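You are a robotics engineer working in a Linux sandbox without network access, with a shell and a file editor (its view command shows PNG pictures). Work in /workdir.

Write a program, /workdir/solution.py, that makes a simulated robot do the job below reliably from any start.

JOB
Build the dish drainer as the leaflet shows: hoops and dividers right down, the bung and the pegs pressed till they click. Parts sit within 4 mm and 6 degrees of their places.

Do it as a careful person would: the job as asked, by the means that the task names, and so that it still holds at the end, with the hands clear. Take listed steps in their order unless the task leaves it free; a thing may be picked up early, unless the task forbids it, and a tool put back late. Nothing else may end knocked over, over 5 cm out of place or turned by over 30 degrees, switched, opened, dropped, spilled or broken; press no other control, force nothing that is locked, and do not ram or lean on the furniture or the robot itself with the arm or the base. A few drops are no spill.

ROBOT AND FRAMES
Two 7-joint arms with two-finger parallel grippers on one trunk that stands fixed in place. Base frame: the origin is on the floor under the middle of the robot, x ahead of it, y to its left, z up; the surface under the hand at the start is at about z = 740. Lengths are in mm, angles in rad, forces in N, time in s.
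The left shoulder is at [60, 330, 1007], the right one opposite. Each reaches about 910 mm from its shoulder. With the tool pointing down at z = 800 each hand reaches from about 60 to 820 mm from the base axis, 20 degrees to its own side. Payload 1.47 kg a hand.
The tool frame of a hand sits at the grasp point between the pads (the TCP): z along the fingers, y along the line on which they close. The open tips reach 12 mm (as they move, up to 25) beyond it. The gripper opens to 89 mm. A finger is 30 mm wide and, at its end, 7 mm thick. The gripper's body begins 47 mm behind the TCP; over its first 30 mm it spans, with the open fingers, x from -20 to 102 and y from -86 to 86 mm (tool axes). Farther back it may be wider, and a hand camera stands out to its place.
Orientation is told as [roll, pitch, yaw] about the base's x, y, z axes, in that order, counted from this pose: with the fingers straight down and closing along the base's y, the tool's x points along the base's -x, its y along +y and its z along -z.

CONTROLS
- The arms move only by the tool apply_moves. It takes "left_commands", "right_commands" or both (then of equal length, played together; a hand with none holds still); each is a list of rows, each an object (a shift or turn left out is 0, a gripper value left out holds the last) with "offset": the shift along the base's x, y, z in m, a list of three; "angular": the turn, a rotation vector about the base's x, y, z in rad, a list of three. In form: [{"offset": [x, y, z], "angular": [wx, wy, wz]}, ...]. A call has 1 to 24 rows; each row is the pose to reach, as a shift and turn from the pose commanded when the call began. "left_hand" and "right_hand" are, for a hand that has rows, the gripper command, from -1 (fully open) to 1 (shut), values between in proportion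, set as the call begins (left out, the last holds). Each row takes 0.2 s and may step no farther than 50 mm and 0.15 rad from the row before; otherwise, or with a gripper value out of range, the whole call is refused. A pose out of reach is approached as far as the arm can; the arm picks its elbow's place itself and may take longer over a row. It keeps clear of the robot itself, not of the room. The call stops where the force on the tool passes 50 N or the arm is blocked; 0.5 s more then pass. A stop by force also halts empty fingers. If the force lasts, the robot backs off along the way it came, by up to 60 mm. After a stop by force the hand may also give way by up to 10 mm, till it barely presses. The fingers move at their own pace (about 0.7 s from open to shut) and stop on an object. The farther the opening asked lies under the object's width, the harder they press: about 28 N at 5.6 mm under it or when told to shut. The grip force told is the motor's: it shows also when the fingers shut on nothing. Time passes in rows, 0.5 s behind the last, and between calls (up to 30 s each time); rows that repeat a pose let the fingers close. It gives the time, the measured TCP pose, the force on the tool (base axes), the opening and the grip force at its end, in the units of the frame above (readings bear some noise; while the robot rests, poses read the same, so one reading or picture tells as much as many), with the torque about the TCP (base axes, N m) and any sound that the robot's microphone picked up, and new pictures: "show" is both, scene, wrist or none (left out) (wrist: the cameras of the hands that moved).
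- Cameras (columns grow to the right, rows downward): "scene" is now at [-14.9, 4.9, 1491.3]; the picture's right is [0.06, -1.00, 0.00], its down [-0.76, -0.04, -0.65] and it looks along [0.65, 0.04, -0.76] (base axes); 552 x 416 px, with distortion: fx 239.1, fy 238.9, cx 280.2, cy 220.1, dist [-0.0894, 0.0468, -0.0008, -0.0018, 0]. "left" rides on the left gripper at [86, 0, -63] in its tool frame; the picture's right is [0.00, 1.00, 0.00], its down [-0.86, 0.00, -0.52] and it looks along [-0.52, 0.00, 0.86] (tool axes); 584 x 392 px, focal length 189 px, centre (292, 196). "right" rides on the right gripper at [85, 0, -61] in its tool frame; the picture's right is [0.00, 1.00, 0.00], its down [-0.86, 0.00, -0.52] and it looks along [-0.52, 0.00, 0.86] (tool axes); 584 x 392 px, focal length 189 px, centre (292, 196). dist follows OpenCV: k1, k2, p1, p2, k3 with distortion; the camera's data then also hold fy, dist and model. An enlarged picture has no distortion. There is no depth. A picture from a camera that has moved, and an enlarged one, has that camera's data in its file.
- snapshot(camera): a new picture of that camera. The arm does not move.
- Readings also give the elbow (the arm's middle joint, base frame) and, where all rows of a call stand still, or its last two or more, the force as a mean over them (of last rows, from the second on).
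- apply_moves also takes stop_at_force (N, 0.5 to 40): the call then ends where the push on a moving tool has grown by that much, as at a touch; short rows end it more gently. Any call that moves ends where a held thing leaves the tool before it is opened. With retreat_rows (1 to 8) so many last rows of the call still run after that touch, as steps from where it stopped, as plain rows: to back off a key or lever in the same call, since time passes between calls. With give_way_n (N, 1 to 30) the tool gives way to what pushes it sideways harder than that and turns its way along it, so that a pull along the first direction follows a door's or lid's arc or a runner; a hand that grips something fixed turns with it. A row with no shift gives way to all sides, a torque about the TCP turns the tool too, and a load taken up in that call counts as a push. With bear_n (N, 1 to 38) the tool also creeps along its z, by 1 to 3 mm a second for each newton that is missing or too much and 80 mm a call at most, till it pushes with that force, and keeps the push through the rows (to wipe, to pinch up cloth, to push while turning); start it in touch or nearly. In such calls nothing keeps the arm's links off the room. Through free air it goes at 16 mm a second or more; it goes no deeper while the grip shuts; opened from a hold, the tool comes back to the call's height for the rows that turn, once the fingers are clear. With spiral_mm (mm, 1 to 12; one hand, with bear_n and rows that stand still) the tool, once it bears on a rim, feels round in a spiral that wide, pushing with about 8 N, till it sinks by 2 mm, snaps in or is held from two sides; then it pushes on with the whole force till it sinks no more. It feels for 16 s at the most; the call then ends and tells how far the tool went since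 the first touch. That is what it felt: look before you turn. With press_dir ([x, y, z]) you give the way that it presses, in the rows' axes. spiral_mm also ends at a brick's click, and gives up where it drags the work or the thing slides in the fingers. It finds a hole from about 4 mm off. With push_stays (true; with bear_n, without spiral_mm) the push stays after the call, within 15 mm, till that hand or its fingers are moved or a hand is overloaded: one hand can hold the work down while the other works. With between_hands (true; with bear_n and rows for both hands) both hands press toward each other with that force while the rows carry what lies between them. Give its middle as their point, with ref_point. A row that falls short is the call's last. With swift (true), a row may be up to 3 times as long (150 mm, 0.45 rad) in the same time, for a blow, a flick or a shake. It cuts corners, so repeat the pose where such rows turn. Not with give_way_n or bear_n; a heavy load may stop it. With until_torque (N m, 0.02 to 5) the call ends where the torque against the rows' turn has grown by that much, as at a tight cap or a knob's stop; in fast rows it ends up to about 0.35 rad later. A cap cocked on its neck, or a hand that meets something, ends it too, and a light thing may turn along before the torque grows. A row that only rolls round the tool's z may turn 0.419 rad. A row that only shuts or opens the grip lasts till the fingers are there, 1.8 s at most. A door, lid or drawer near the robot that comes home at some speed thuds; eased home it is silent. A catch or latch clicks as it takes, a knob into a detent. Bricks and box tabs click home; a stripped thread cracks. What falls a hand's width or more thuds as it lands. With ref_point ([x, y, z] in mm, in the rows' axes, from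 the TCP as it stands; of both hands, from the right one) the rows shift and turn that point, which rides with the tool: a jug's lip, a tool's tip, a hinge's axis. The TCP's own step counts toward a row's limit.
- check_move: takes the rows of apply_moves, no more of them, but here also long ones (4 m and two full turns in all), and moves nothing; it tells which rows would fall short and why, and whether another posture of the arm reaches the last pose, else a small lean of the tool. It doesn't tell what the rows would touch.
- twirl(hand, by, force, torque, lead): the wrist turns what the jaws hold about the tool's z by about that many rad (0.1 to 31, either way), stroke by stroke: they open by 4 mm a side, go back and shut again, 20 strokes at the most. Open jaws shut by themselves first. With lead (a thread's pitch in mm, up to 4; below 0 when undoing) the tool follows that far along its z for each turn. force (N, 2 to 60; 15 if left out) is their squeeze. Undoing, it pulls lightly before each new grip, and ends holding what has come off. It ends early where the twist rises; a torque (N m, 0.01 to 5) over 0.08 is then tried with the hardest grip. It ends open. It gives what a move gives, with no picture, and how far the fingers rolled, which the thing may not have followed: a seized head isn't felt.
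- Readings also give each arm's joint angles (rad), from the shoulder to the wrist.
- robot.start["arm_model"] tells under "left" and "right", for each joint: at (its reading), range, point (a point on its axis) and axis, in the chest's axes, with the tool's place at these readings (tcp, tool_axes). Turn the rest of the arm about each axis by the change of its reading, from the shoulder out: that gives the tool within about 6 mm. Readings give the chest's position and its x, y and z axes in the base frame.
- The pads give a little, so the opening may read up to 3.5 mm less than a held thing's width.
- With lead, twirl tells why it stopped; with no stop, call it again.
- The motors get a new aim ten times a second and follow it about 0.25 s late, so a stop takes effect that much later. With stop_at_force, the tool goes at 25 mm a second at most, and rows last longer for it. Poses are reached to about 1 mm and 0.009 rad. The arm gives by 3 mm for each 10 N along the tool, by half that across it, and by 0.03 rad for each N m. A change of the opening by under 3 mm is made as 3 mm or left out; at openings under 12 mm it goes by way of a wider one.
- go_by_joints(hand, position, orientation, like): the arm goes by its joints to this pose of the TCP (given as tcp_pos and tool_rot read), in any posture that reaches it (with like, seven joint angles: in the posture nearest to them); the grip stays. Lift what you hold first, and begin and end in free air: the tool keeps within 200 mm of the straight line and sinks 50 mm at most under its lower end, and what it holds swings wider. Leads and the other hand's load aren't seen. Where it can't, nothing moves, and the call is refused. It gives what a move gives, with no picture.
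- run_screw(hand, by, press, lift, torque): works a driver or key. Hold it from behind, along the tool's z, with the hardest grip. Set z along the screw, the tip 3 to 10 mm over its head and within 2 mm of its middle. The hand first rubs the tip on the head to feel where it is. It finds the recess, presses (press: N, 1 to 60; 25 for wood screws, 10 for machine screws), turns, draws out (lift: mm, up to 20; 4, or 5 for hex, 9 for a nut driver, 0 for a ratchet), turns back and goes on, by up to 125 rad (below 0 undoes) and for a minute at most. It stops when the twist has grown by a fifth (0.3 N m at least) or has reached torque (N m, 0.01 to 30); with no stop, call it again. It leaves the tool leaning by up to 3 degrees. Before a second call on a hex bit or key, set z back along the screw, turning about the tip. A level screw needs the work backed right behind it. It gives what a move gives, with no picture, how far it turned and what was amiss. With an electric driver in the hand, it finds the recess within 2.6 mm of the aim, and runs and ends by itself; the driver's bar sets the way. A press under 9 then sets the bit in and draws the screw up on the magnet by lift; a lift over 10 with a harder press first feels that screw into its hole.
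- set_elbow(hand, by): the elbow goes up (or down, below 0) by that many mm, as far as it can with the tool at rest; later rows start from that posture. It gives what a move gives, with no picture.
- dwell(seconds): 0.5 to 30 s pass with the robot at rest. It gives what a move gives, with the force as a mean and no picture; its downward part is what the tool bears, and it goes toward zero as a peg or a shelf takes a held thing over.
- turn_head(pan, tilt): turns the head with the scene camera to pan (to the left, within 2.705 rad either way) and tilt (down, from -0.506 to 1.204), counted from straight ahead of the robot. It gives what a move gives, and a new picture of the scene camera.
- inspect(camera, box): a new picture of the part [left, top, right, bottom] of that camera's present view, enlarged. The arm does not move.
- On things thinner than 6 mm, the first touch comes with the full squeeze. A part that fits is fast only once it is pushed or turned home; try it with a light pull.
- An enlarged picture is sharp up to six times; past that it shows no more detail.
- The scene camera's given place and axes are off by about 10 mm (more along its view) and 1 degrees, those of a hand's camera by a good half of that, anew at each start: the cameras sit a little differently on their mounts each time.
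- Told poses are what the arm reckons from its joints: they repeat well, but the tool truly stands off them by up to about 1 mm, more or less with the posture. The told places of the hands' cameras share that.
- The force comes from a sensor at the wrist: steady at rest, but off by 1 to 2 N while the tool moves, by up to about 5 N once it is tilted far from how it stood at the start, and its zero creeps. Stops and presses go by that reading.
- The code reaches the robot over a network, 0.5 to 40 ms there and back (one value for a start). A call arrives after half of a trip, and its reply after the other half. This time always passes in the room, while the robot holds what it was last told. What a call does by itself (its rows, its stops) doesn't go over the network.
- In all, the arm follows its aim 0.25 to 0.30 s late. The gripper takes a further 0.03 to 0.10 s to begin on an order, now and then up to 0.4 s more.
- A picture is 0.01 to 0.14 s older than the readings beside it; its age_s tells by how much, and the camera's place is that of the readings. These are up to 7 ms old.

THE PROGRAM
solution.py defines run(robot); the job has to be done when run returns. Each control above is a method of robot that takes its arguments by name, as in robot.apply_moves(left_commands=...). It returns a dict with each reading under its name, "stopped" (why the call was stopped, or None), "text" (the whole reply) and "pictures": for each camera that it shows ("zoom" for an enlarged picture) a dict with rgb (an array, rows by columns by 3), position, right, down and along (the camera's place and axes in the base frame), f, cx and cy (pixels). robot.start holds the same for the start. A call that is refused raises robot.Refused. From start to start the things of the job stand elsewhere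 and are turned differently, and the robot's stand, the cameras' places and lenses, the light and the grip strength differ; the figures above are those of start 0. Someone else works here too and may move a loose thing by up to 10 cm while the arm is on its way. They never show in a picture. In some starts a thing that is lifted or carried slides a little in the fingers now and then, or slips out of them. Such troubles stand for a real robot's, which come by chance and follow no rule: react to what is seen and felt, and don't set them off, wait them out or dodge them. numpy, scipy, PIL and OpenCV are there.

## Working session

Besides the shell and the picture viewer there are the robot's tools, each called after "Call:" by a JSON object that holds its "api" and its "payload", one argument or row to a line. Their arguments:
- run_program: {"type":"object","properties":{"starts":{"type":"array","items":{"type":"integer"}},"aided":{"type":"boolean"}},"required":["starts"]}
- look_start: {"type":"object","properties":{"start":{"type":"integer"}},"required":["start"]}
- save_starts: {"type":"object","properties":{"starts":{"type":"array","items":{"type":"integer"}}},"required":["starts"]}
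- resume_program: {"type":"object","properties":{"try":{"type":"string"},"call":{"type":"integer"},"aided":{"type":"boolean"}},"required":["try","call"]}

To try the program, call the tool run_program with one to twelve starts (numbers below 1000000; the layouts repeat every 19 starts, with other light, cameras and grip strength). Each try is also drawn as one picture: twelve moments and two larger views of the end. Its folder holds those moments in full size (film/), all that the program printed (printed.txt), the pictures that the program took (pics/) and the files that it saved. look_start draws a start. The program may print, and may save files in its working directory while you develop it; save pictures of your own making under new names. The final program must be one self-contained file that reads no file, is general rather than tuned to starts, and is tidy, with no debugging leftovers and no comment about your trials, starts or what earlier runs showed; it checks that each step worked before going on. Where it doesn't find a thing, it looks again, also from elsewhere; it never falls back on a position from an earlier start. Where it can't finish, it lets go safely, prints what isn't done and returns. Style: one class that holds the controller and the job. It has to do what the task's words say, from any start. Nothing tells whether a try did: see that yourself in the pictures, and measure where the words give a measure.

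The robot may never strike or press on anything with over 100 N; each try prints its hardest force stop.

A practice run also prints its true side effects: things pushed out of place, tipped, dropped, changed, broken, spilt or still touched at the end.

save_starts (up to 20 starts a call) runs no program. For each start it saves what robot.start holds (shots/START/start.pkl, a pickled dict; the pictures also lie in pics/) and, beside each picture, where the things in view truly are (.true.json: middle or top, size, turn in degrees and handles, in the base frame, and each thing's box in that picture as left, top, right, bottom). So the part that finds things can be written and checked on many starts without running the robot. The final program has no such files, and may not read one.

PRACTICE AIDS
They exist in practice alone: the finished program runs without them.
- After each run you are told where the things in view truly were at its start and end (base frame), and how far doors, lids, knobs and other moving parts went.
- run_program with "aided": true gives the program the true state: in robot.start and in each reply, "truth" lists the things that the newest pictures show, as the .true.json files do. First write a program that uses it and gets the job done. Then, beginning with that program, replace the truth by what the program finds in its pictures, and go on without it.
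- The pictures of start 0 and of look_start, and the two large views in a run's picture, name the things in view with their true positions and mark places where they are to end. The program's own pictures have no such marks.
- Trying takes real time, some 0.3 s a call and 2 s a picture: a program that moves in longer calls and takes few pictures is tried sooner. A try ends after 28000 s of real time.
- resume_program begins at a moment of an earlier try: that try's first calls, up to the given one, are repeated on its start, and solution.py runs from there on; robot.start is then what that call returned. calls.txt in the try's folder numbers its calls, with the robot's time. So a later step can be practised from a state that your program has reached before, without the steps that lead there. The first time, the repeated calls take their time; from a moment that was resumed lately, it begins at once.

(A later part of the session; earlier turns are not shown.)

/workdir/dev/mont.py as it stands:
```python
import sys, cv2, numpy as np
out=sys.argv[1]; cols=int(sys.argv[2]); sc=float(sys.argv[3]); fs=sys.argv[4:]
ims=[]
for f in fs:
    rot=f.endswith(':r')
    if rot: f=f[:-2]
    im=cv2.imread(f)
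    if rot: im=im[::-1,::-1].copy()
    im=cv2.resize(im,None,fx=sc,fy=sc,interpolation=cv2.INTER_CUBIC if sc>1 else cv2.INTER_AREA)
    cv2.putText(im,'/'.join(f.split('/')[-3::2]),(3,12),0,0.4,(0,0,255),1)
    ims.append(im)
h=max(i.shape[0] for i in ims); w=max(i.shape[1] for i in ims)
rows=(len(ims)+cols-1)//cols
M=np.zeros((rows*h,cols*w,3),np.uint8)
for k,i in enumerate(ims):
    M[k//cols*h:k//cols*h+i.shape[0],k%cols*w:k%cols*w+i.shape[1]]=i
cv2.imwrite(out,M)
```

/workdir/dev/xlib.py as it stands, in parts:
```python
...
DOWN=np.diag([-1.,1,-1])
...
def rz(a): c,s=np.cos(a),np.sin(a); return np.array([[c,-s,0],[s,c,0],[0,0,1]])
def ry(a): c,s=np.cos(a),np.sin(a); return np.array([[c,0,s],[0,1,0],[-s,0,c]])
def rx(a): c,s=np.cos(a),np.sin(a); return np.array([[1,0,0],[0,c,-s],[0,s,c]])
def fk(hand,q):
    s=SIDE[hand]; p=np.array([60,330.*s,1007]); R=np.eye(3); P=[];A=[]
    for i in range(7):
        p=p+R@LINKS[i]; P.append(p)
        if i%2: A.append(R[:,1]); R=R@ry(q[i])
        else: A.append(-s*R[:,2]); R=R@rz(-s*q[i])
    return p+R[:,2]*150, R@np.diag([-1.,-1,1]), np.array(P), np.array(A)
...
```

```bash
cd /workdir; ls runs/005_start4; head -16 runs/005_start4/printed.txt; python3 - <<'EOF'
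import pickle,cv2,numpy as np
L=pickle.load(open('runs/005_start4/log.pkl','rb'))
import os; os.makedirs('/tmp/v/p',exist_ok=True)
for i,e in enumerate(L):
    cv2.imwrite(f'/tmp/v/p/{i:02d}.png',e['pic']['rgb'][...,::-1])
print([(i,e['cam'],e['tag']) for i,e in enumerate(L)]); print(L[3]['taken'])
EOF
python3 dev/mont.py /tmp/m.png 3 1 /tmp/v/p/{01,03,05,06,07,08}.png;  python3 dev/mont.py /tmp/m2.png 3 1 /tmp/v/p/{10,12,14,16,26,28,30,32,27}.png
```

```text
calls.txt
film
film.png
log.pkl
pics
printed.txt
solution.py
jgo left [ 280.  400. 1050.] [-0.31 -0.87  0.    2.49  0.    1.52  1.26] -> [279.5, 400.6, 1049.6] [-0.33 -0.88  0.01  2.49  0.01  1.52  1.25] 4.9 None
jgo right [ 280. -400. 1050.] [-0.31 -0.87  0.    2.49  0.    1.52  1.26] -> [279.8, -400.4, 1050.2] [-0.34 -0.87  0.02  2.49  0.01  1.52  1.25] 9.7 None
jgo left [577.  16. 930.] [ 0.55  0.49  0.    1.49 -0.    1.16 -2.07] -> [577.1, 16.0, 930.2] [ 0.52  0.48  0.04  1.49 -0.02  1.16 -2.06] 14.2 None
jgo left [577.  16. 930.] [ 0.55  0.49  0.    1.49  0.    1.16 -1.02] -> [577.5, 16.1, 930.3] [ 0.56  0.49 -0.02  1.49  0.01  1.17 -1.03] 17.1 None
jgo left [577.  16. 930.] [ 0.55  0.49  0.    1.49 -0.    1.16  0.02] -> [577.2, 16.2, 930.2] [ 0.55  0.48 -0.01  1.49  0.    1.16  0.02] 20.1 None
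jgo left [577.  16. 930.] [ 0.55  0.49  0.    1.49 -0.    1.16  1.07] -> [577.0, 16.1, 930.0] [ 0.56  0.49 -0.02  1.49  0.01  1.16  1.06] 23.0 None
jgo left [577.  16. 930.] [0.55 0.49 0.   1.49 0.   1.16 2.12] -> [577.5, 15.8, 930.3] [ 0.56  0.49 -0.02  1.49  0.01  1.17  2.11] 25.9 None
jgo left [480.  16. 900.] [ 0.74  0.29  0.    1.88 -0.3   1.05 -1.2 ] -> [480.1, 16.1, 900.3] [ 0.67  0.29  0.08  1.88 -0.32  1.06 -1.18] 31.4 None
jgo left [540.  16. 900.] [ 0.63  0.21  0.    2.13 -0.71  0.47  1.22] -> [540.1, 15.7, 900.3] [ 0.63  0.21 -0.    2.13 -0.7   0.47  1.2 ] 35.8 None
jgo left [ 540.   16. 1000.] [ 0.63  0.17  0.    1.8  -0.19  0.96  0.72] -> [540.0, 15.8, 1000.3] [ 0.54  0.17  0.1   1.8  -0.21  0.96  0.74] 38.2 None
jgo left [660. 130. 880.] [ 0.43  0.77  0.    1.17 -0.32  1.36 -1.04] -> [660.5, 130.2, 879.9] [ 0.42  0.77  0.02  1.18 -0.34  1.36 -1.03] 41.9 None
jgo left [659. 263. 920.] [ 0.11  0.49  0.    1.52 -0.    1.13  0.11] -> [659.6, 263.1, 920.3] [ 0.12  0.49 -0.    1.52  0.    1.13  0.11] 45.0 None
jgo left [440. 280. 930.] [ 0.18 -0.34  0.    2.53 -0.15  0.82 -2.34] -> [439.4, 279.7, 929.7] [ 0.21 -0.34 -0.03  2.54 -0.17  0.82 -2.33] 49.5 None
jgo left [504. 247. 920.] [ 0.18 -0.01  0.    2.19  0.    0.96 -1.39] -> [504.3, 246.9, 920.0] [ 0.15 -0.    0.04  2.18  0.    0.96 -1.39] 52.3 None
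jgo left [ 280.  400. 1050.] [-0.31 -0.87  0.    2.49  0.    1.52  1.26] -> [279.8, 400.2, 1049.8] [-0.32 -0.87  0.01  2.49  0.01  1.52  1.25] 57.0 None
jgo right [577.  16. 930.] [ 0.59  0.55  0.    1.39 -0.    1.2  -2.03] -> [577.4, 16.5, 930.0] [ 0.56  0.56  0.05  1.38 -0.03  1.2  -2.02] 61.4 None
[(0, 'scene', ''), (1, 'left', 'base'), (2, 'left', 'base'), (3, 'left', 'base'), (4, 'left', 'base'), (5, 'left', 'base'), (6, 'left', 'base'), (7, 'left', 'base'), (8, 'left', 'base'), (9, 'left', 'hoop'), (10, 'left', 'hoop'), (11, 'left', 'hoop'), (12, 'left', 'hoop'), (13, 'left', 'div'), (14, 'left', 'div'), (15, 'left', 'div'), (16, 'left', 'div'), (17, 'right', 'base'), (18, 'right', 'base'), (19, 'right', 'base'), (20, 'right', 'base'), (21, 'right', 'base'), (22, 'right', 'base'), (23, 'right', 'base'), (24, 'right', 'base'), (25, 'right', 'peg'), (26, 'right', 'peg'), (27, 'right', 'bung'), (28, 'right', 'bung'), (29, 'right', 'caddy'), (30, 'right', 'caddy'), (31, 'right', 'caddy'), (32, 'right', 'caddy')]
```

View /tmp/m.png

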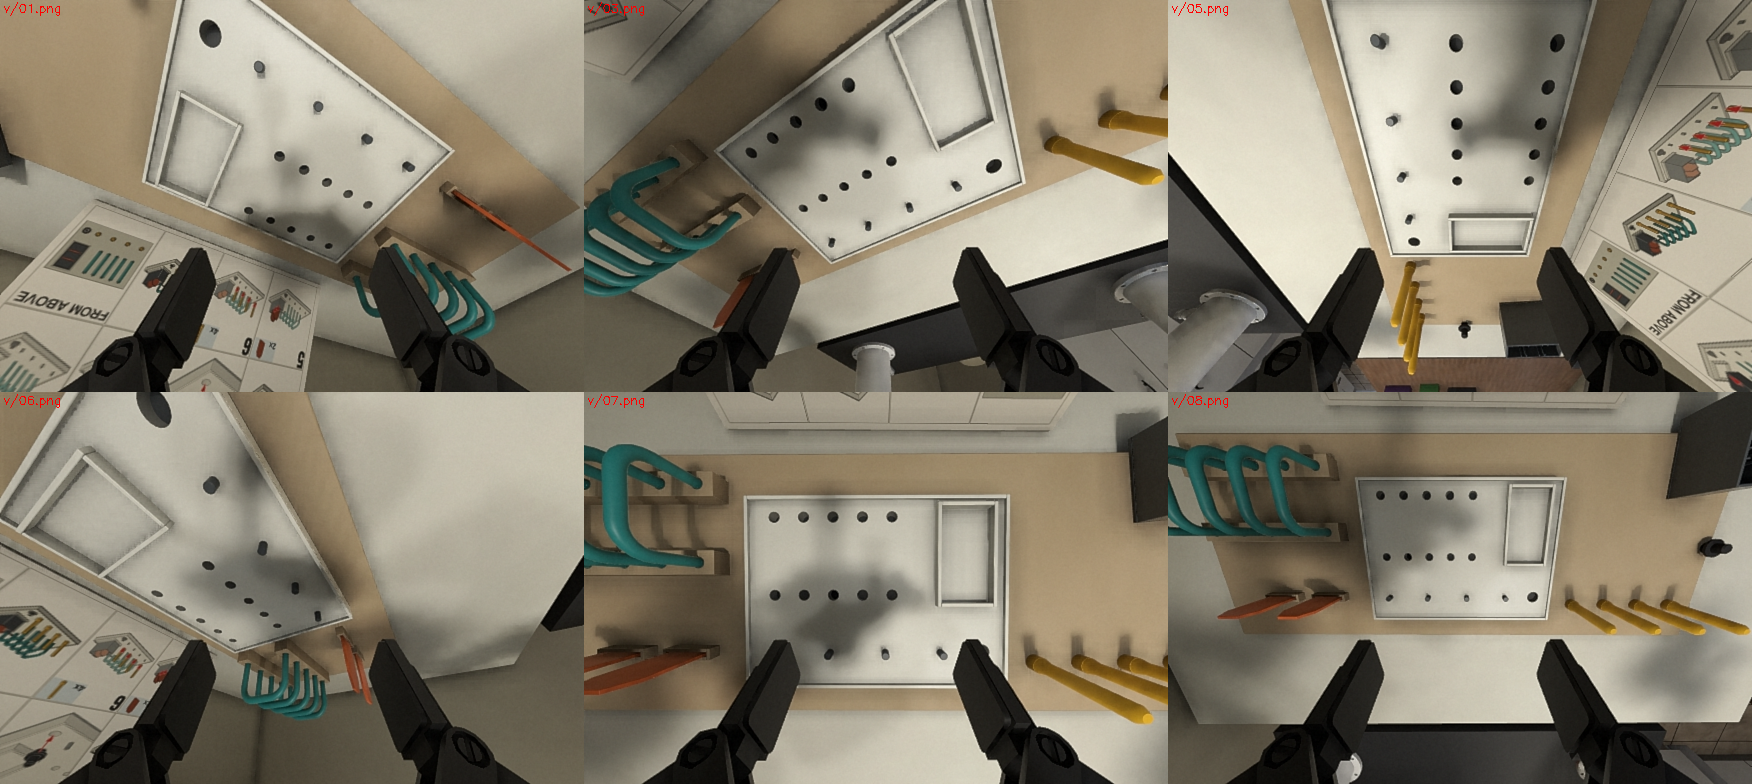

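View /tmp/m2.png

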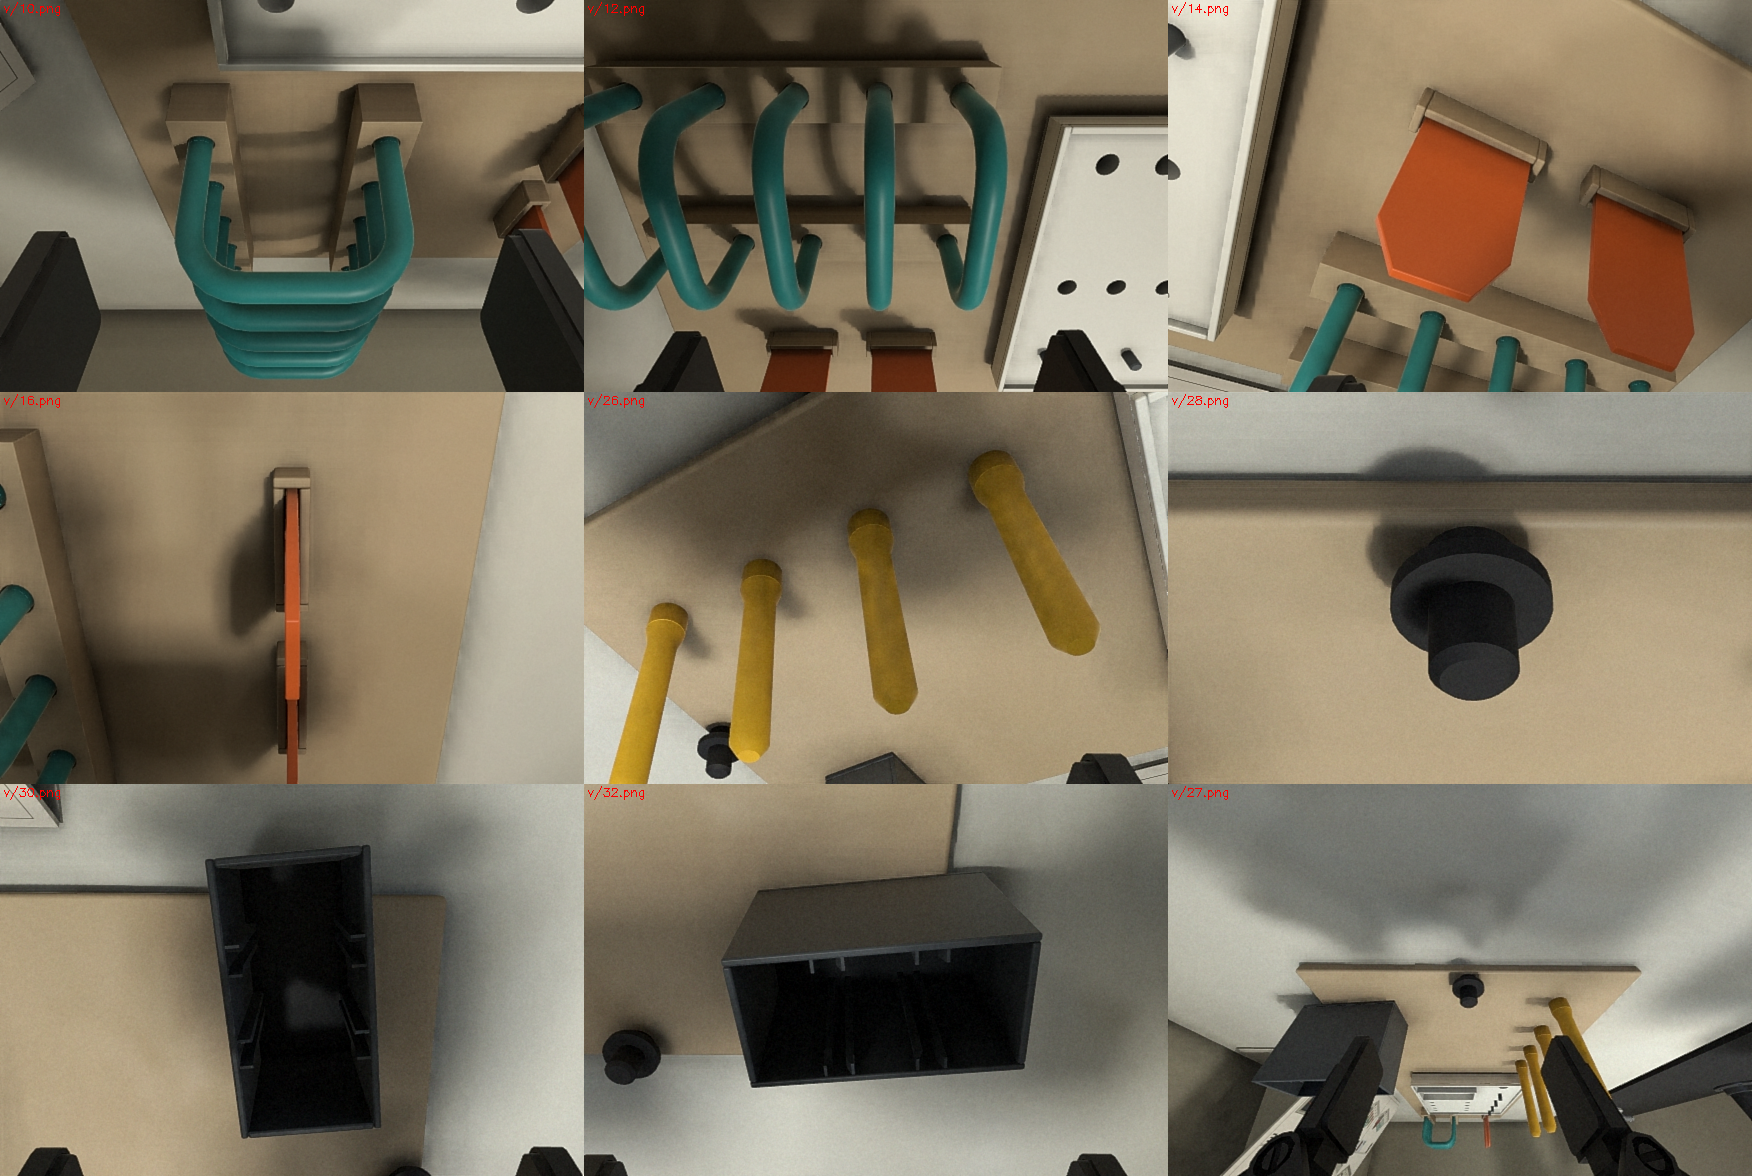

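```bash
cd /workdir; cat > dev/ba0.py <<'EOF'
import pickle,cv2,numpy as np,sys
sys.path.insert(0,'dev')
from xlib import *
from scipy.optimize import least_squares
from scipy.ndimage import map_coordinates
np.set_printoptions(precision=2,suppress=True,linewidth=170)
L=pickle.load(open('runs/005_start4/log.pkl','rb'))
def cam(p):
    M=np.array([p['right'],p['down'],p['along']]).T
    u,_,vt=np.linalg.svd(M); return np.array(p['position']),u@vt
def proj(p,P,m=np.zeros(6)):
    C,R=cam(p); C=C+R@m[:3]; R=R@Rot.from_rotvec(m[3:]).as_matrix()
    v=(P-C)@R; return p['f']*v[...,:2]/v[...,2:]+[p['cx'],p['cy']]
if __name__=='__main__':
    for e in L[1:]:
        h=e['cam']; C,R=cam(e['pic']); t=np.array(e['r'][h+'_tcp_pos']); Rt=Rot.from_euler('xyz',e['r'][h+'_tool_rot']).as_matrix()@DOWN
        print(h,Rt.T@(C-t),1000*(Rt.T@R[:,2]),1000*(Rt.T@R[:,0]),e['pic']['f'],e['pic']['cx'],e['pic']['cy'])
EOF
python3 dev/ba0.py | head -22
cat > dev/ba1.py <<'EOF'
from ba0 import *
loc=np.array([[x,y] for y in(-6.5,86.5) for x in (-120,-85,-50,-15,20)]+[[122,-75]],float); rad=np.r_[[6.5]*10,10]
B=np.array([577,16.]); yaw=np.radians(-91)
W=np.c_[B+loc@rz(yaw)[:2,:2].T,np.full(11,775.)]
obs=[]
for i,e in enumerate(L):
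    if e['tag']!='base': continue
    g=e['pic']['rgb'].astype(float).mean(2)
    bg=cv2.morphologyEx(g,cv2.MORPH_CLOSE,np.ones((45,45)))
    bg=cv2.morphologyEx(g,cv2.MORPH_CLOSE,np.ones((35,35)))
    n,lab,st,cen=cv2.connectedComponentsWithStats((g<0.6*bg).astype(np.uint8))
    U=proj(e['pic'],W)
    for k,u in enumerate(U):
        d=np.linalg.norm(cen[1:]+.5-u,axis=1); j=d.argmin()+1
        if d.min()>9 or st[j,4]>900 or st[j,4]<15: continue
        c=cen[j]; a=np.linspace(0,2*np.pi,32,endpoint=False); r=np.arange(0,max(st[j,2:4])/2+4,0.1)
        X=c[0]+np.outer(np.cos(a),r); Y=c[1]+np.outer(np.sin(a),r)
        if X.min()<0 or Y.min()<0 or X.max()>583 or Y.max()>391: continue
        pr=map_coordinates(g,[Y,X],order=3); gr=np.gradient(pr,axis=1); m=gr.argmax(1)
        pts=np.c_[X[range(32),m],Y[range(32),m]]+.5
        obs.append((i,k,pts))
print(len(obs))
def unpack(x): return x[:22].reshape(11,2),x[22],{'left':x[23:29],'right':x[29:35]},x[35:37]
def res(x,det=False):
    H,z,M,rr=unpack(x); out=[]
    for i,k,pts in obs:
        p=L[i]['pic']; m=M[L[i]['cam']]; C,R=cam(p); C=C+R@m[:3]; R=R@Rot.from_rotvec(m[3:]).as_matrix()
        d=np.c_[(pts-[p['cx'],p['cy']])/p['f'],np.ones(len(pts))]@R.T
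        Q=C+d*((z-C[2])/d[:,2:]); out.append(np.linalg.norm(Q[:,:2]-H[k],axis=1)-rr[k//10] if not det else np.r_[i,k,Q[:,:2].mean(0)-H[k]])
    return np.array(out) if det else np.concatenate(out)
x0=np.r_[W[:,:2].ravel(),775,np.zeros(12),6.5,10]
s=least_squares(res,x0,loss='soft_l1',f_scale=0.3,x_scale='jac')
H,z,M,rr=unpack(s.x); print('z',z,'rad',rr,'rms',np.median(np.abs(s.fun)))
for h in M: print(h,M[h][:3],np.degrees(M[h][3:]))
ax=H[4]-H[0]+H[9]-H[5]; yaw=np.arctan2(ax[1],ax[0]); print(np.degrees(yaw))
print((H-B)@rz(yaw)[:2,:2])
D=res(s.x,True)
for i in sorted(set(D[:,0])): print(int(i),(D[:,0]==i).sum(),D[D[:,0]==i,2:].mean(0),D[D[:,0]==i,2:].std(0))
pickle.dump((H,z,M,yaw),open('dev/ba1.pkl','wb'))
EOF
PYTHONPATH=dev python3 dev/ba1.py
```

```text
left [ 86.51  -0.11 -63.76] [-515.98   -0.46  856.6 ] [   0.23 1000.      0.68] 189.2 292.0 196.0
left [ 86.57   0.22 -63.67] [-516.02    1.45  856.58] [  -0.9  1000.     -2.23] 189.2 292.0 196.0
left [ 86.32   0.02 -63.63] [-518.98   -0.05  854.79] [  -0.38 1000.     -0.18] 189.2 292.0 196.0
left [ 85.89   0.14 -63.77] [-518.58   -0.77  855.03] [   0.28 1000.      1.07] 189.2 292.0 196.0
left [ 86.    -0.19 -63.8 ] [-517.69   -1.94  855.57] [   0.05 1000.      2.29] 189.2 292.0 196.0
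left [ 86.13   0.16 -63.79] [-516.54   -0.68  856.26] [  -1.67 1000.     -0.21] 189.2 292.0 196.0
left [ 86.51   0.23 -63.33] [-518.59    0.6   855.02] [  -1.24 1000.     -1.45] 189.2 292.0 196.0
left [ 86.37   0.33 -63.84] [-517.63    0.86  855.61] [  -1.14 1000.     -1.69] 189.2 292.0 196.0
left [ 86.27   0.23 -63.96] [-516.17    0.83  856.49] [  -0.   1000.     -0.97] 189.2 292.0 196.0
left [ 86.27   0.23 -63.96] [-516.17    0.83  856.49] [  -0.   1000.     -0.97] 472.3 289.5 102.4
left [ 85.93   0.26 -63.53] [-519.13    0.12  854.7 ] [  -1.09 1000.     -0.8 ] 189.2 292.0 196.0
left [ 85.93   0.36 -63.53] [-519.13    0.12  854.7 ] [  -1.09 1000.     -0.8 ] 378.5 294.0 228.0
left [ 85.94  -0.26 -63.74] [-515.92   -0.23  856.64] [  -0.86 1000.     -0.25] 189.2 292.0 196.0
left [ 85.94  -0.26 -63.74] [-515.92   -0.23  856.64] [  -0.86 1000.     -0.25] 569.7 454.6 220.1
left [ 86.63   0.34 -63.53] [-517.71   -0.11  855.56] [  -1.2 1000.    -0.6] 189.2 292.0 196.0
left [ 86.63   0.34 -63.53] [-517.71   -0.11  855.56] [  -1.2 1000.    -0.6] 566.8 293.5 243.9
right [ 86.29   0.01 -62.77] [-515.86   -1.22  856.67] [   0.34 1000.      1.63] 189.2 292.0 196.0
right [ 86.17  -0.39 -62.67] [-516.93   -0.47  856.03] [   0.74 1000.      1.  ] 189.2 292.0 196.0
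right [ 86.24  -0.15 -62.5 ] [-519.1    -0.04  854.71] [  -0.07 1000.      0.  ] 189.2 292.0 196.0
right [ 86.02   0.16 -62.6 ] [-517.5     0.64  855.68] [  -1.04 1000.     -1.38] 189.2 292.0 196.0
right [ 86.2    0.18 -62.5 ] [-517.61    1.05  855.62] [  -0.48 1000.     -1.52] 189.2 292.0 196.0
right [ 86.48  -0.18 -62.53] [-516.45   -1.    856.32] [  -0.35 1000.      0.95] 189.2 292.0 196.0Traceback (most recent call last):
  File "/workdir/dev/ba1.py", line 1, in <module>
    from ba0 import *
  File "/workdir/dev/ba0.py", line 1, in <module>
    import pickle,cv2,numpy as np,sys
ModuleNotFoundError: No module named 'cv2'
```

```bash
cd /workdir; python3 dev/ba1.py
```

```text
171
z 773.730899430202 rad [6.23 9.14] rms 0.22450481982321513
left [ 1.53 -3.96  4.01] [ 0.16 -0.43  0.37]
right [-0.78 -4.27  7.12] [ 0.06 -0.1   0.11]
-90.57815931557185
[[-116.92   -3.21]
 [ -82.94   -3.22]
 [ -48.92   -3.23]
 [ -14.84   -3.28]
 [  19.23   -3.27]
 [-116.78   86.84]
 [ -82.8    86.84]
 [ -48.79   86.88]
 [ -14.79   86.92]
 [  19.27   86.9 ]
 [ 123.45  -70.6 ]]
1 10 [-0.17 -0.36] [0.22 0.11]
2 11 [-0.3  -0.49] [0.19 0.17]
3 11 [-0.1  -0.07] [0.17 0.25]
4 11 [-0.41 -0.45] [0.3  0.27]
5 11 [-0.29 -0.39] [0.22 0.47]
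6 10 [-0.1   0.08] [0.24 0.08]
7 10 [0.48 0.44] [0.19 0.22]
8 11 [-0.21 -0.22] [0.06 0.16]
17 11 [0.25 0.22] [0.15 0.12]
18 11 [0.13 0.12] [0.08 0.1 ]
19 10 [0.29 0.19] [0.06 0.05]
20 11 [0.11 0.03] [0.1  0.14]
21 11 [0.28 0.12] [0.12 0.18]
22 11 [0.06 0.3 ] [0.21 0.15]
23 10 [-0.14  0.22] [0.08 0.13]
24 11 [-0.13 -0.02] [0.12 0.12]
```

```bash
cd /workdir; cat > dev/meas.py <<'EOF'
from ba0 import *
H,z,M,yaw=pickle.load(open('dev/ba1.pkl','rb'))
def ortho(i,O,ex,ey,ext,sc=6,grid=10):
    e=L[i]; x0,x1,y0,y1=ext
    X,Y=np.meshgrid(np.arange(x0,x1,1/sc),np.arange(y1,y0,-1/sc))
    P=np.array(O)+X[...,None]*np.array(ex)+Y[...,None]*np.array(ey)
    U=proj(e['pic'],P,M[e['cam']])-.5
    im=cv2.remap(e['pic']['rgb'][...,::-1],U[...,0].astype('f4'),U[...,1].astype('f4'),cv2.INTER_CUBIC)
    return im
def grid(im,ext,sc,g=10):
    x0,x1,y0,y1=ext; o=im.copy()
    for x in range(int(np.ceil(x0/g))*g,int(x1),g):
        u=int(round((x-x0)*sc)); cv2.line(o,(u,0),(u,im.shape[0]),(255,255,255),1); cv2.putText(im,str(x),(u+1,10),0,0.35,(0,255,255))
    for y in range(int(np.ceil(y0/g))*g,int(y1),g):
        v=int(round((y1-y)*sc)); cv2.line(o,(0,v),(im.shape[1],v),(255,255,255),1); cv2.putText(im,str(y),(1,v-1),0,0.35,(0,255,255))
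    return cv2.addWeighted(im,.75,o,.25,0)
def gam(im,g): return (255*(im/255.)**g).astype(np.uint8)
def stack(rows,f):
    w=max(sum(i.shape[1] for i in r) for r in rows); out=[]
    for r in rows:
        h=max(i.shape[0] for i in r); a=np.hstack([np.pad(i,((0,h-i.shape[0]),(0,0),(0,0))) for i in r]); out.append(np.pad(a,((0,0),(0,w-a.shape[1]),(0,0))))
    cv2.imwrite(f,np.vstack(out))
if __name__=='__main__':
    R=rz(yaw); ex,ey=R[:,0],R[:,1]; ez=[0,0,1]
    def o(i,O,a,b,ext,sc,g=1): return grid(gam(ortho(i,O,a,b,ext,sc),g),ext,sc)
    R9=rz(np.radians(95))
    stack([[o(10,[659,220,752],ey,ez,(-60,60,0,105),5),o(14,[504,247,752],ex,ez,(-35,35,0,105),5),o(26,[484,-241,752],[0.55,0.83,0],ez,(-20,20,0,105),5),o(28,[584,-394,752],[1,0,0],ez,(-20,20,-15,45),9,0.5)],
       [o(30,[714,-330,832],R9[:,1],R9[:,0],(-60,60,-35,35),6,0.5),o(32,[714,-330,832],R9[:,1],R9[:,0],(-60,60,-35,35),6,0.5)]],'/tmp/m.png')
    stack([[o(7,[577,16,786],ex,ey,(-160,160,-120,120),3),o(23,[577,16,786],ex,ey,(-160,160,-120,120),3)]],'/tmp/m2.png')
EOF
python3 dev/meas.py
```

```text
(no output)
```

View /tmp/m.png

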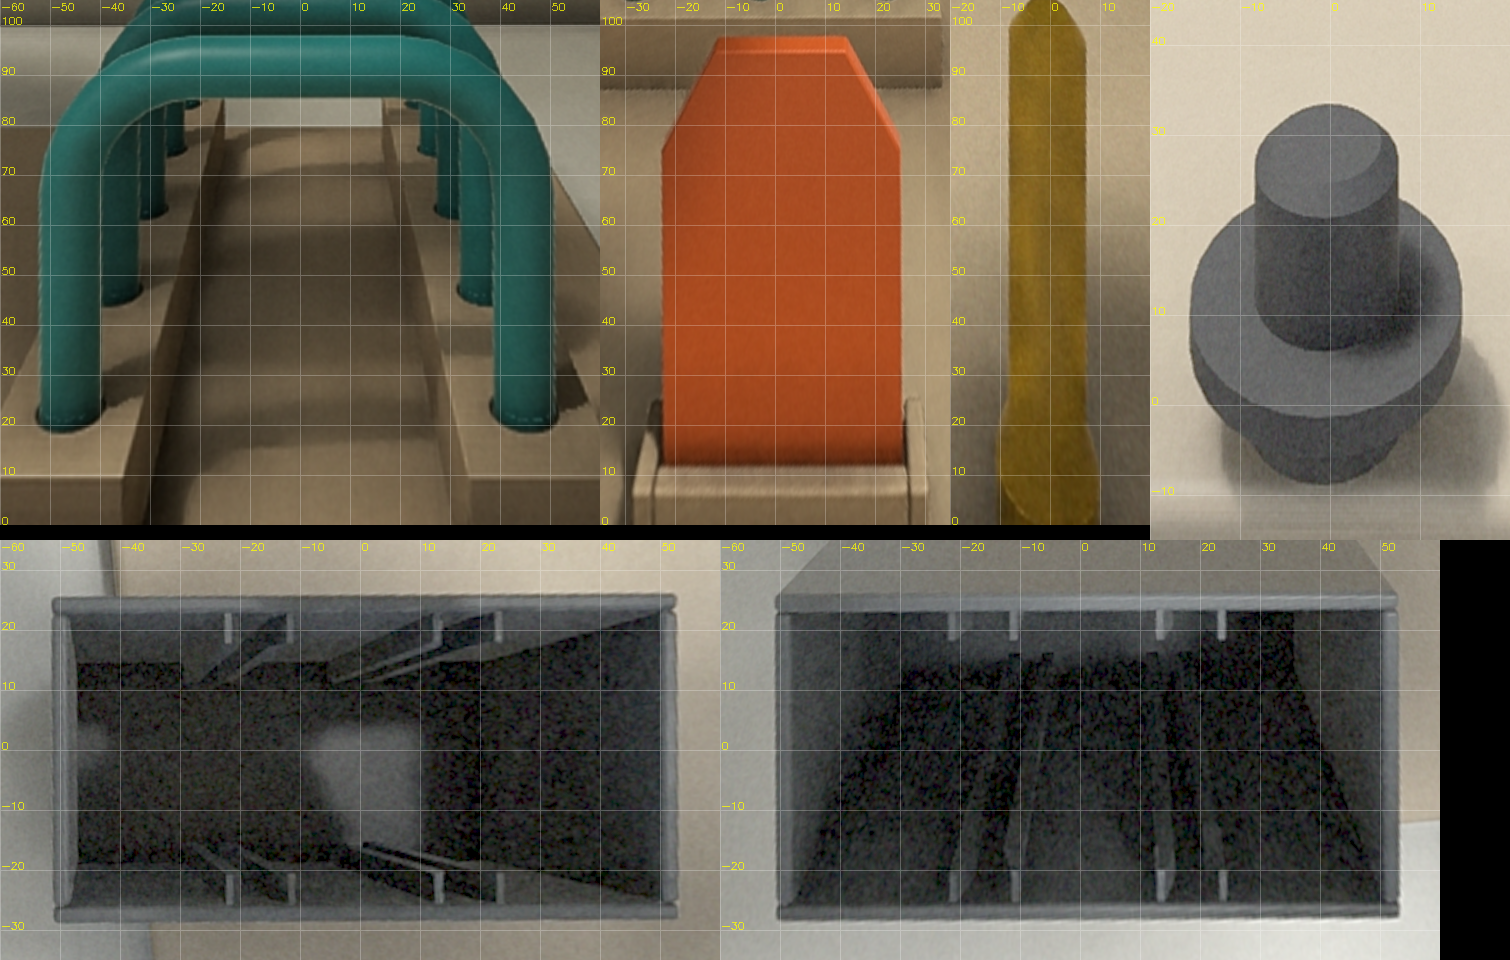

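View /tmp/m2.png

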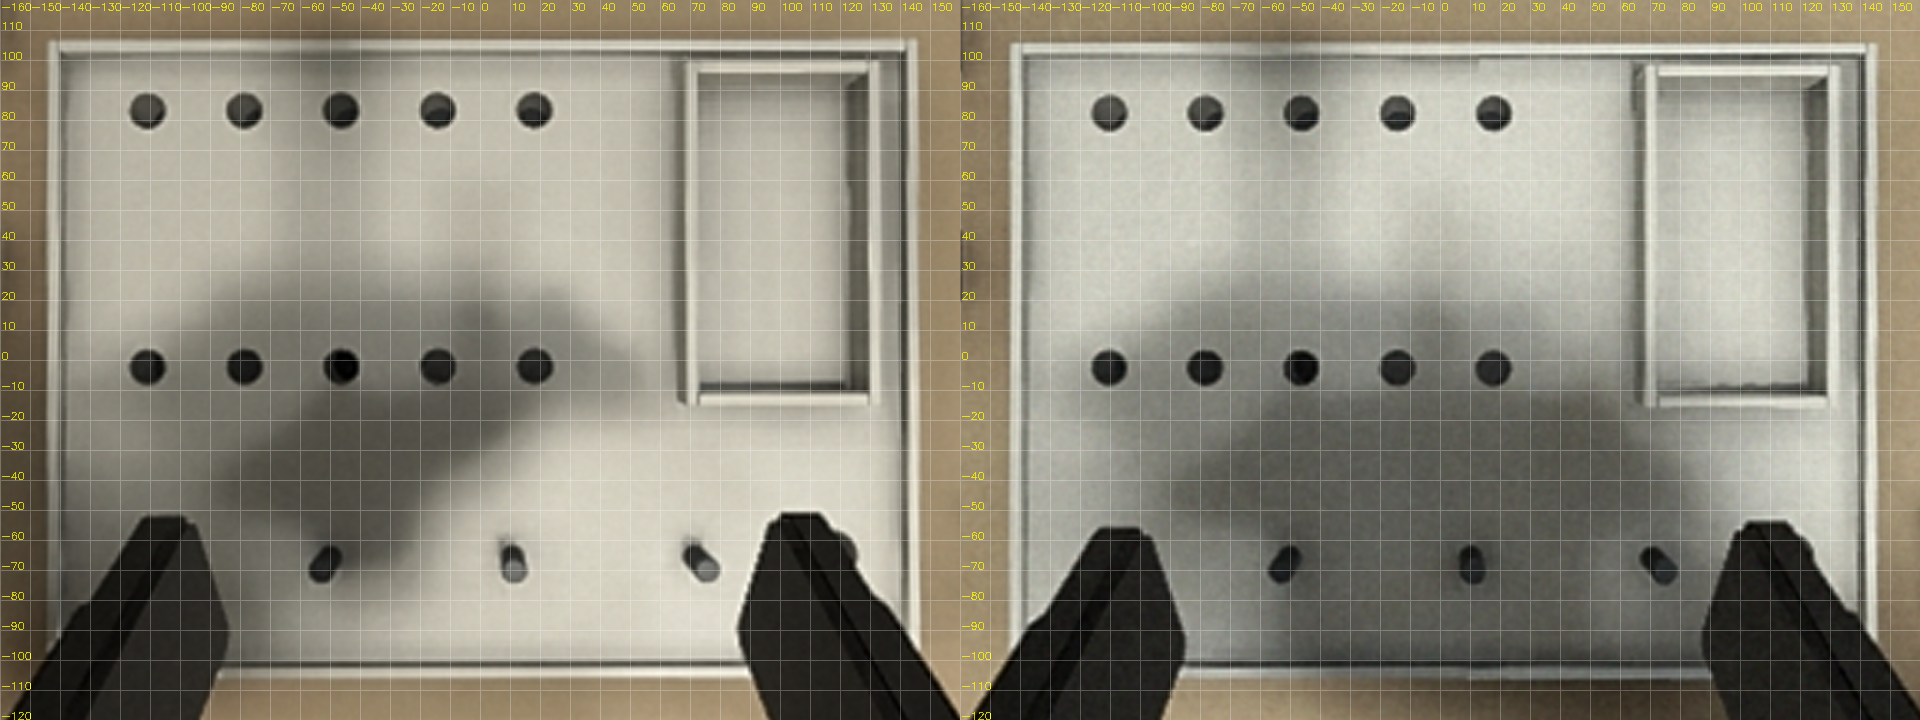

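```bash
cd /workdir; cat > dev/ba2.py <<'EOF'
exec(open('dev/ba1.py').read().split("x0=np.r_")[0])
import copy
a=np.arcsin(0.5175); Rc=np.array([[0,1,0],[-np.cos(a),0,-np.sin(a)],[-np.sin(a),0,np.cos(a)]]).T
L0=copy.deepcopy(L)
for mode in ('cam','tcp','fk'):
    for e,e0 in zip(L[1:],L0[1:]):
        h=e['cam']
        if mode=='cam': continue
        if mode=='tcp': t=np.array(e['r'][h+'_tcp_pos']); Rt=Rot.from_euler('xyz',e['r'][h+'_tool_rot']).as_matrix()@DOWN
        else: t,Rt=fk(h,e['r'][h+'_joint angles'])[:2]
        R=Rt@Rc; e['pic'].update(position=t+Rt@[86.2,0,-63.7 if h=='left' else -62.6],right=R[:,0],down=R[:,1],along=R[:,2])
    s=least_squares(res,np.r_[W[:,:2].ravel(),775,np.zeros(12),6.5,10],loss='soft_l1',f_scale=0.3,x_scale='jac')
    H,z,M,rr=unpack(s.x); D=res(s.x,True)
    print(mode,'z',z,np.median(np.abs(s.fun)),[ (M[h][:3],np.degrees(M[h][3:])) for h in M])
    m=np.array([D[D[:,0]==i,2:].mean(0) for i in sorted(set(D[:,0]))]); print(m.T, m[:8].std(0), m[8:].std(0))
EOF
python3 dev/ba2.py; python3 - <<'EOF'
import pickle
L=pickle.load(open('/workdir/runs/005_start4/log.pkl','rb'))
print(L[3]['r'].keys()); print(L[3]['r']['left_joint angles'], L[3]['pic']['position'])
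EOF
```

```text
171
cam z 773.730899430202 0.22450481982321513 [(array([ 1.53, -3.96,  4.01]), array([ 0.16, -0.43,  0.37])), (array([-0.78, -4.27,  7.12]), array([ 0.06, -0.1 ,  0.11]))]
[[-0.17 -0.3  -0.1  -0.41 -0.29 -0.1   0.48 -0.21  0.25  0.13  0.29  0.11  0.28  0.06 -0.14 -0.13]
 [-0.36 -0.49 -0.07 -0.45 -0.39  0.08  0.44 -0.22  0.22  0.12  0.19  0.03  0.12  0.3   0.22 -0.02]] [0.25 0.3 ] [0.16 0.1 ]
tcp z 773.4334899040585 0.2109386526852366 [(array([ 0.41, -3.75,  3.74]), array([ 0.29, -0.16,  0.21])), (array([-1.23, -4.65,  6.68]), array([ 0.01,  0.03, -0.17]))]
[[-0.32 -0.09 -0.11 -0.19 -0.21 -0.27  0.1  -0.38  0.19  0.03  0.22  0.03  0.32  0.17  0.1   0.08]
 [-0.24 -0.14 -0.53 -0.2  -0.07  0.19  0.64  0.06  0.04 -0.09  0.22  0.17 -0.11  0.38 -0.23  0.04]] [0.14 0.32] [0.1  0.19]
fk z 772.9229889910155 0.32183464364221637 [(array([ 0.14, -4.24,  3.56]), array([ 0.26, -0.09,  0.62])), (array([-0.41, -5.43,  6.46]), array([-0.05, -0.17,  0.02]))]
[[-0.36 -0.23 -0.09 -0.03 -0.81 -0.22 -0.23  0.01  0.08  0.29 -0.24  0.16  0.5   0.11  0.05  0.46]
 [ 0.12  0.06 -0.47 -1.21  0.2   0.17  0.96  0.39 -0.74 -0.06 -0.3  -0.1   0.26  0.99  0.19 -0.5 ]] [0.24 0.59] [0.22 0.5 ]
dict_keys(['stopped', 'text', 'time_s', 'left_tcp_pos', 'left_tool_rot', 'left_wrist_force', 'left_mean force', 'left_wrist_torque', 'left_finger_gap', 'left_gripper_force', 'left_joint angles', 'left_elbow', 'right_tcp_pos', 'right_tool_rot', 'right_wrist_force', 'right_mean force', 'right_wrist_torque', 'right_finger_gap', 'right_gripper_force', 'right_joint angles', 'right_elbow', 'chest position', 'chest axes', 'head pan, tilt', 'truth'])
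[0.552, 0.487, -0.009, 1.492, 0.005, 1.162, 0.019] [651.7 -26.9 993.9]
```

```bash
cd /workdir; cat > dev/fit0.py <<'EOF'
from ba0 import *
from types import SimpleNamespace as NS
H,z,M,yaw=pickle.load(open('dev/ba1.pkl','rb'))
def view(i):
    e=L[i]; p=e['pic']; m=M[e['cam']]; C,R=cam(p); C=C+R@m[:3]; R=R@Rot.from_rotvec(m[3:]).as_matrix()
    return NS(C=C,R=R,f=p['f'],c=np.array([p['cx'],p['cy']]),rgb=p['rgb'].astype('f4'))
def project(v,P):
    q=(P-v.C)@v.R; return v.f*q[...,:2]/q[...,2:]+v.c
def ring(r,z,n=32):
    a=np.arange(n)*2*np.pi/n; return np.c_[r*np.cos(a),r*np.sin(a),np.full(n,z)]
def lathe(prof): return [np.r_[ring(*a),ring(*b)] for a,b in zip(prof,prof[1:])]
def hoop(half=45,r=6,bend=25,top=93,n=6,z0=24):
    st=[(np.array([0,half,z0]),0.)]+[(np.array([0,half-bend+bend*np.cos(a),top-bend+bend*np.sin(a)]),a) for a in np.linspace(0,np.pi/2,n+1)]
    rings=[c+ring(r,0,24)@rx(a).T for c,a in st]; rings+= [q*[1,-1,1] for q in rings[::-1]]
    return [np.r_[a,b] for a,b in zip(rings,rings[1:])]
def outline(v,pieces,step=4):
    # returns (piece, i, j, frac), normals
    hulls=[]
    for P in pieces:
        uv=project(v,P); idx=cv2.convexHull(uv.astype('f4'),returnPoints=False)[:,0]; h=uv[idx]
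        d=np.roll(h,-1,0)-h; ln=np.linalg.norm(d,axis=1)+1e-9; nrm=np.c_[d[:,1],-d[:,0]]/ln[:,None]
        hulls.append((idx,h,d,ln,nrm))
    out=[];N=[];off=0
    for k,(idx,h,d,ln,nrm) in enumerate(hulls):
        cum=np.r_[0,np.cumsum(ln)]; s=np.arange(step/2,cum[-1],step); e=np.searchsorted(cum,s)-1; fr=(s-cum[e])/ln[e]
        pts=h[e]+d[e]*fr[:,None]+0.3*nrm[e]; keep=np.ones(len(s),bool)
        for m,(_,h2,_,_,n2) in enumerate(hulls):
            if m!=k: keep&=((pts@n2.T-(h2*n2).sum(1)).max(1)>0)
        out.append(np.c_[off+idx[e],off+np.roll(idx,-1)[e],fr][keep]); N.append(nrm[e][keep]); off+=len(pieces[k])
    return np.concatenate(out),np.concatenate(N)
def pts3(pieces,S):
    P=np.concatenate(pieces); return P[S[:,0].astype(int)]*(1-S[:,2:])+P[S[:,1].astype(int)]*S[:,2:]
def member(kind,c):
    r,g,b=c[...,0]+4,c[...,1]+4,c[...,2]+4
    if kind=='teal': return (g>1.25*r)&(b>1.1*r)
    if kind=='orange': return (r>1.65*g)&(r>2.2*b)
    if kind=='yellow': return (g>1.9*b)&(g>0.6*r)
    if kind=='dark': return c.max(-1)<75
def edges(v,uv,N,kind,reach):
    t=np.arange(-reach-2,reach+2.01,0.25); Q=(uv[:,None]+N[:,None]*t[:,None]-.5).astype('f4')
    c=cv2.remap(v.rgb,Q[...,0],Q[...,1],cv2.INTER_LINEAR,borderMode=cv2.BORDER_REPLICATE)
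    g=np.linalg.norm(c[:,12:-4]-c[:,4:-12],axis=2); ok=member(kind,c[:,:-16])&~member(kind,c[:,16:])
    g=g*ok; j=np.clip(g.argmax(1),4,g.shape[1]-5); i=np.arange(len(j))[:,None]; w=j[:,None]+np.arange(-4,5)
    gg=np.linalg.norm(c[:,9:-7]-c[:,7:-9],axis=2)[i,w]**2
    d=(t[8:-8][w]*gg).sum(1)/(gg.sum(1)+1e-9)
    return d,(g.max(1)>15)&(uv>2).all(1)&(uv<[582,390]).all(1)
def fit(fn,x,views,kind,reaches=(12,8,4,3,3),prior=None):
    x=np.array(x,float); x0=x.copy()
    for reach in reaches:
        data=[]
        for v in views:
            pc=fn(x); S,N=outline(v,pc); uv=project(v,pts3(pc,S)); d,ok=edges(v,uv,N,kind,reach)
            data.append((v,S[ok],N[ok],(uv+N*d[:,None])[ok]))
        def res(x):
            pc=fn(x); return np.concatenate([((project(v,pts3(pc,S))-E)*N).sum(1) for v,S,N,E in data]+[(x-x0)/(prior or 3)])
        s=least_squares(res,x,loss='cauchy',f_scale=reach/6); x=s.x
    print(kind,x,'med',np.median(np.abs(s.fun)),len(s.fun))
    ims=[]
    for v,S,N,E in data:
        im=cv2.resize(v.rgb[...,::-1],None,fx=2,fy=2).clip(0,255).astype('u1'); pc=fn(x); S,N=outline(v,pc)
        U=project(v,pts3(pc,S))
        for u in U: cv2.circle(im,(int(u[0]*2),int(u[1]*2)),1,(255,0,255),-1)
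        lo=np.maximum(U.min(0)*2-15,0).astype(int); hi=(U.max(0)*2+15).astype(int); ims.append(im[lo[1]:hi[1],lo[0]:hi[0]])
    return x,ims
def place(pieces,x,y,z,yaw,a=0,b=0): R=rz(np.radians(yaw))@rx(np.radians(a))@ry(np.radians(b)); return [p@R.T+[x,y,z] for p in pieces]
def box(w,l,z0,z1): return np.array([[i*w/2,j*l/2,k] for i in(-1,1) for j in(-1,1) for k in (z0,z1)])
if __name__=='__main__':
    from meas import stack
    V=lambda *a:[view(i) for i in a]
    x,i1=fit(lambda x:place(hoop(*x[4:8]),x[0],x[1],752,x[2],0,x[3]),[659,220,-91,0,45,6,25,93],V(10,12,9,11),'teal')
    def div(w,t,h,c,ch): return [np.array([[sx*a,sy*t/2,b] for sx in(-1,1) for sy in(-1,1) for a,b in((w/2,16),(w/2,h-ch),(c/2,h))])]
    x,i2=fit(lambda x:place(div(*x[4:]),x[0],x[1],752,x[2],x[3]),[504,247,-91,0,47,4,96,26,20],V(14,16,13,15),'orange')
    x,i3=fit(lambda x:place(lathe([(x[2],0),(x[2],x[3]),(x[4],x[5]),(x[4],x[6]),(x[7],x[8])]),x[0],x[1],752,0),[484,-241,10,13,7.5,22,96,4,103],V(26,25),'yellow')
    x,i4=fit(lambda x:place([np.r_[ring(x[2],0),ring(x[2],10)],np.r_[ring(x[3],x[4]),ring(x[3],x[5])],np.r_[ring(x[6],10),ring(x[6],x[7]),ring(x[8],x[9])]],x[0],x[1],752,0),[584,-394,9,15,8,11,8,27,6,30],V(28,32,27),'dark')
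    x,i5=fit(lambda x:place([box(x[3],x[4],0,x[5])],x[0],x[1],752,x[2]),[714,-330,95,55,105,80],V(30,32,29,31),'dark')
    stack([i1[:2]+i2[:2]+i3[:1]+i4[:1],i5[:2]],'/tmp/m.png')
    # studs
    for k,lx in enumerate((-115,-53,9,71)):
        c=np.r_[577,16]+rz(yaw)[:2,:2]@[lx,-70]
        x,im=fit(lambda x:place([np.r_[ring(x[2],0),ring(x[2],x[3])]],x[0],x[1],z,0),[*c,4,13],V(1,3,4,5,6,7,17,18,19,20,21,22,23),'dark',(3,3,2,2))
        print((x[:2]-[577,16])@rz(yaw)[:2,:2])
EOF
python3 dev/fit0.py
```

```text
teal [658.28 217.54 -90.76  -0.6   44.92   5.81  25.06  92.19] med 0.21110346731659174 422
orange [503.38 245.49 -90.15  -0.01  46.79   4.5   96.41  25.46  20.16] med 0.2398522656951163 326
yellow [ 483.75 -241.62    9.7    11.31    7.41   20.83   97.46    3.98  102.8 ] med 0.13441902971247136 185
dark [ 583.63 -395.07    9.41   14.93   10.15   14.13    7.94   28.08    6.     30.06] med 0.15890054689381883 171
dark [ 713.04 -331.39   94.72   54.39  104.12   79.72] med 0.2165102329723838 525
dark [508.03 133.69   4.31  12.36] med 0.28116920910519705 94
[-116.99  -70.15]
dark [507.3   69.78   4.13  12.13] med 0.18660220936358568 71
[-53.07 -70.24]
dark [506.76   5.82   4.18  11.99] med 0.2050562322286226 83
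[ 10.89 -70.13]
dark [505.97 -58.33   4.2   11.73] med 0.23939328732851928 99
[ 75.05 -70.27]
```

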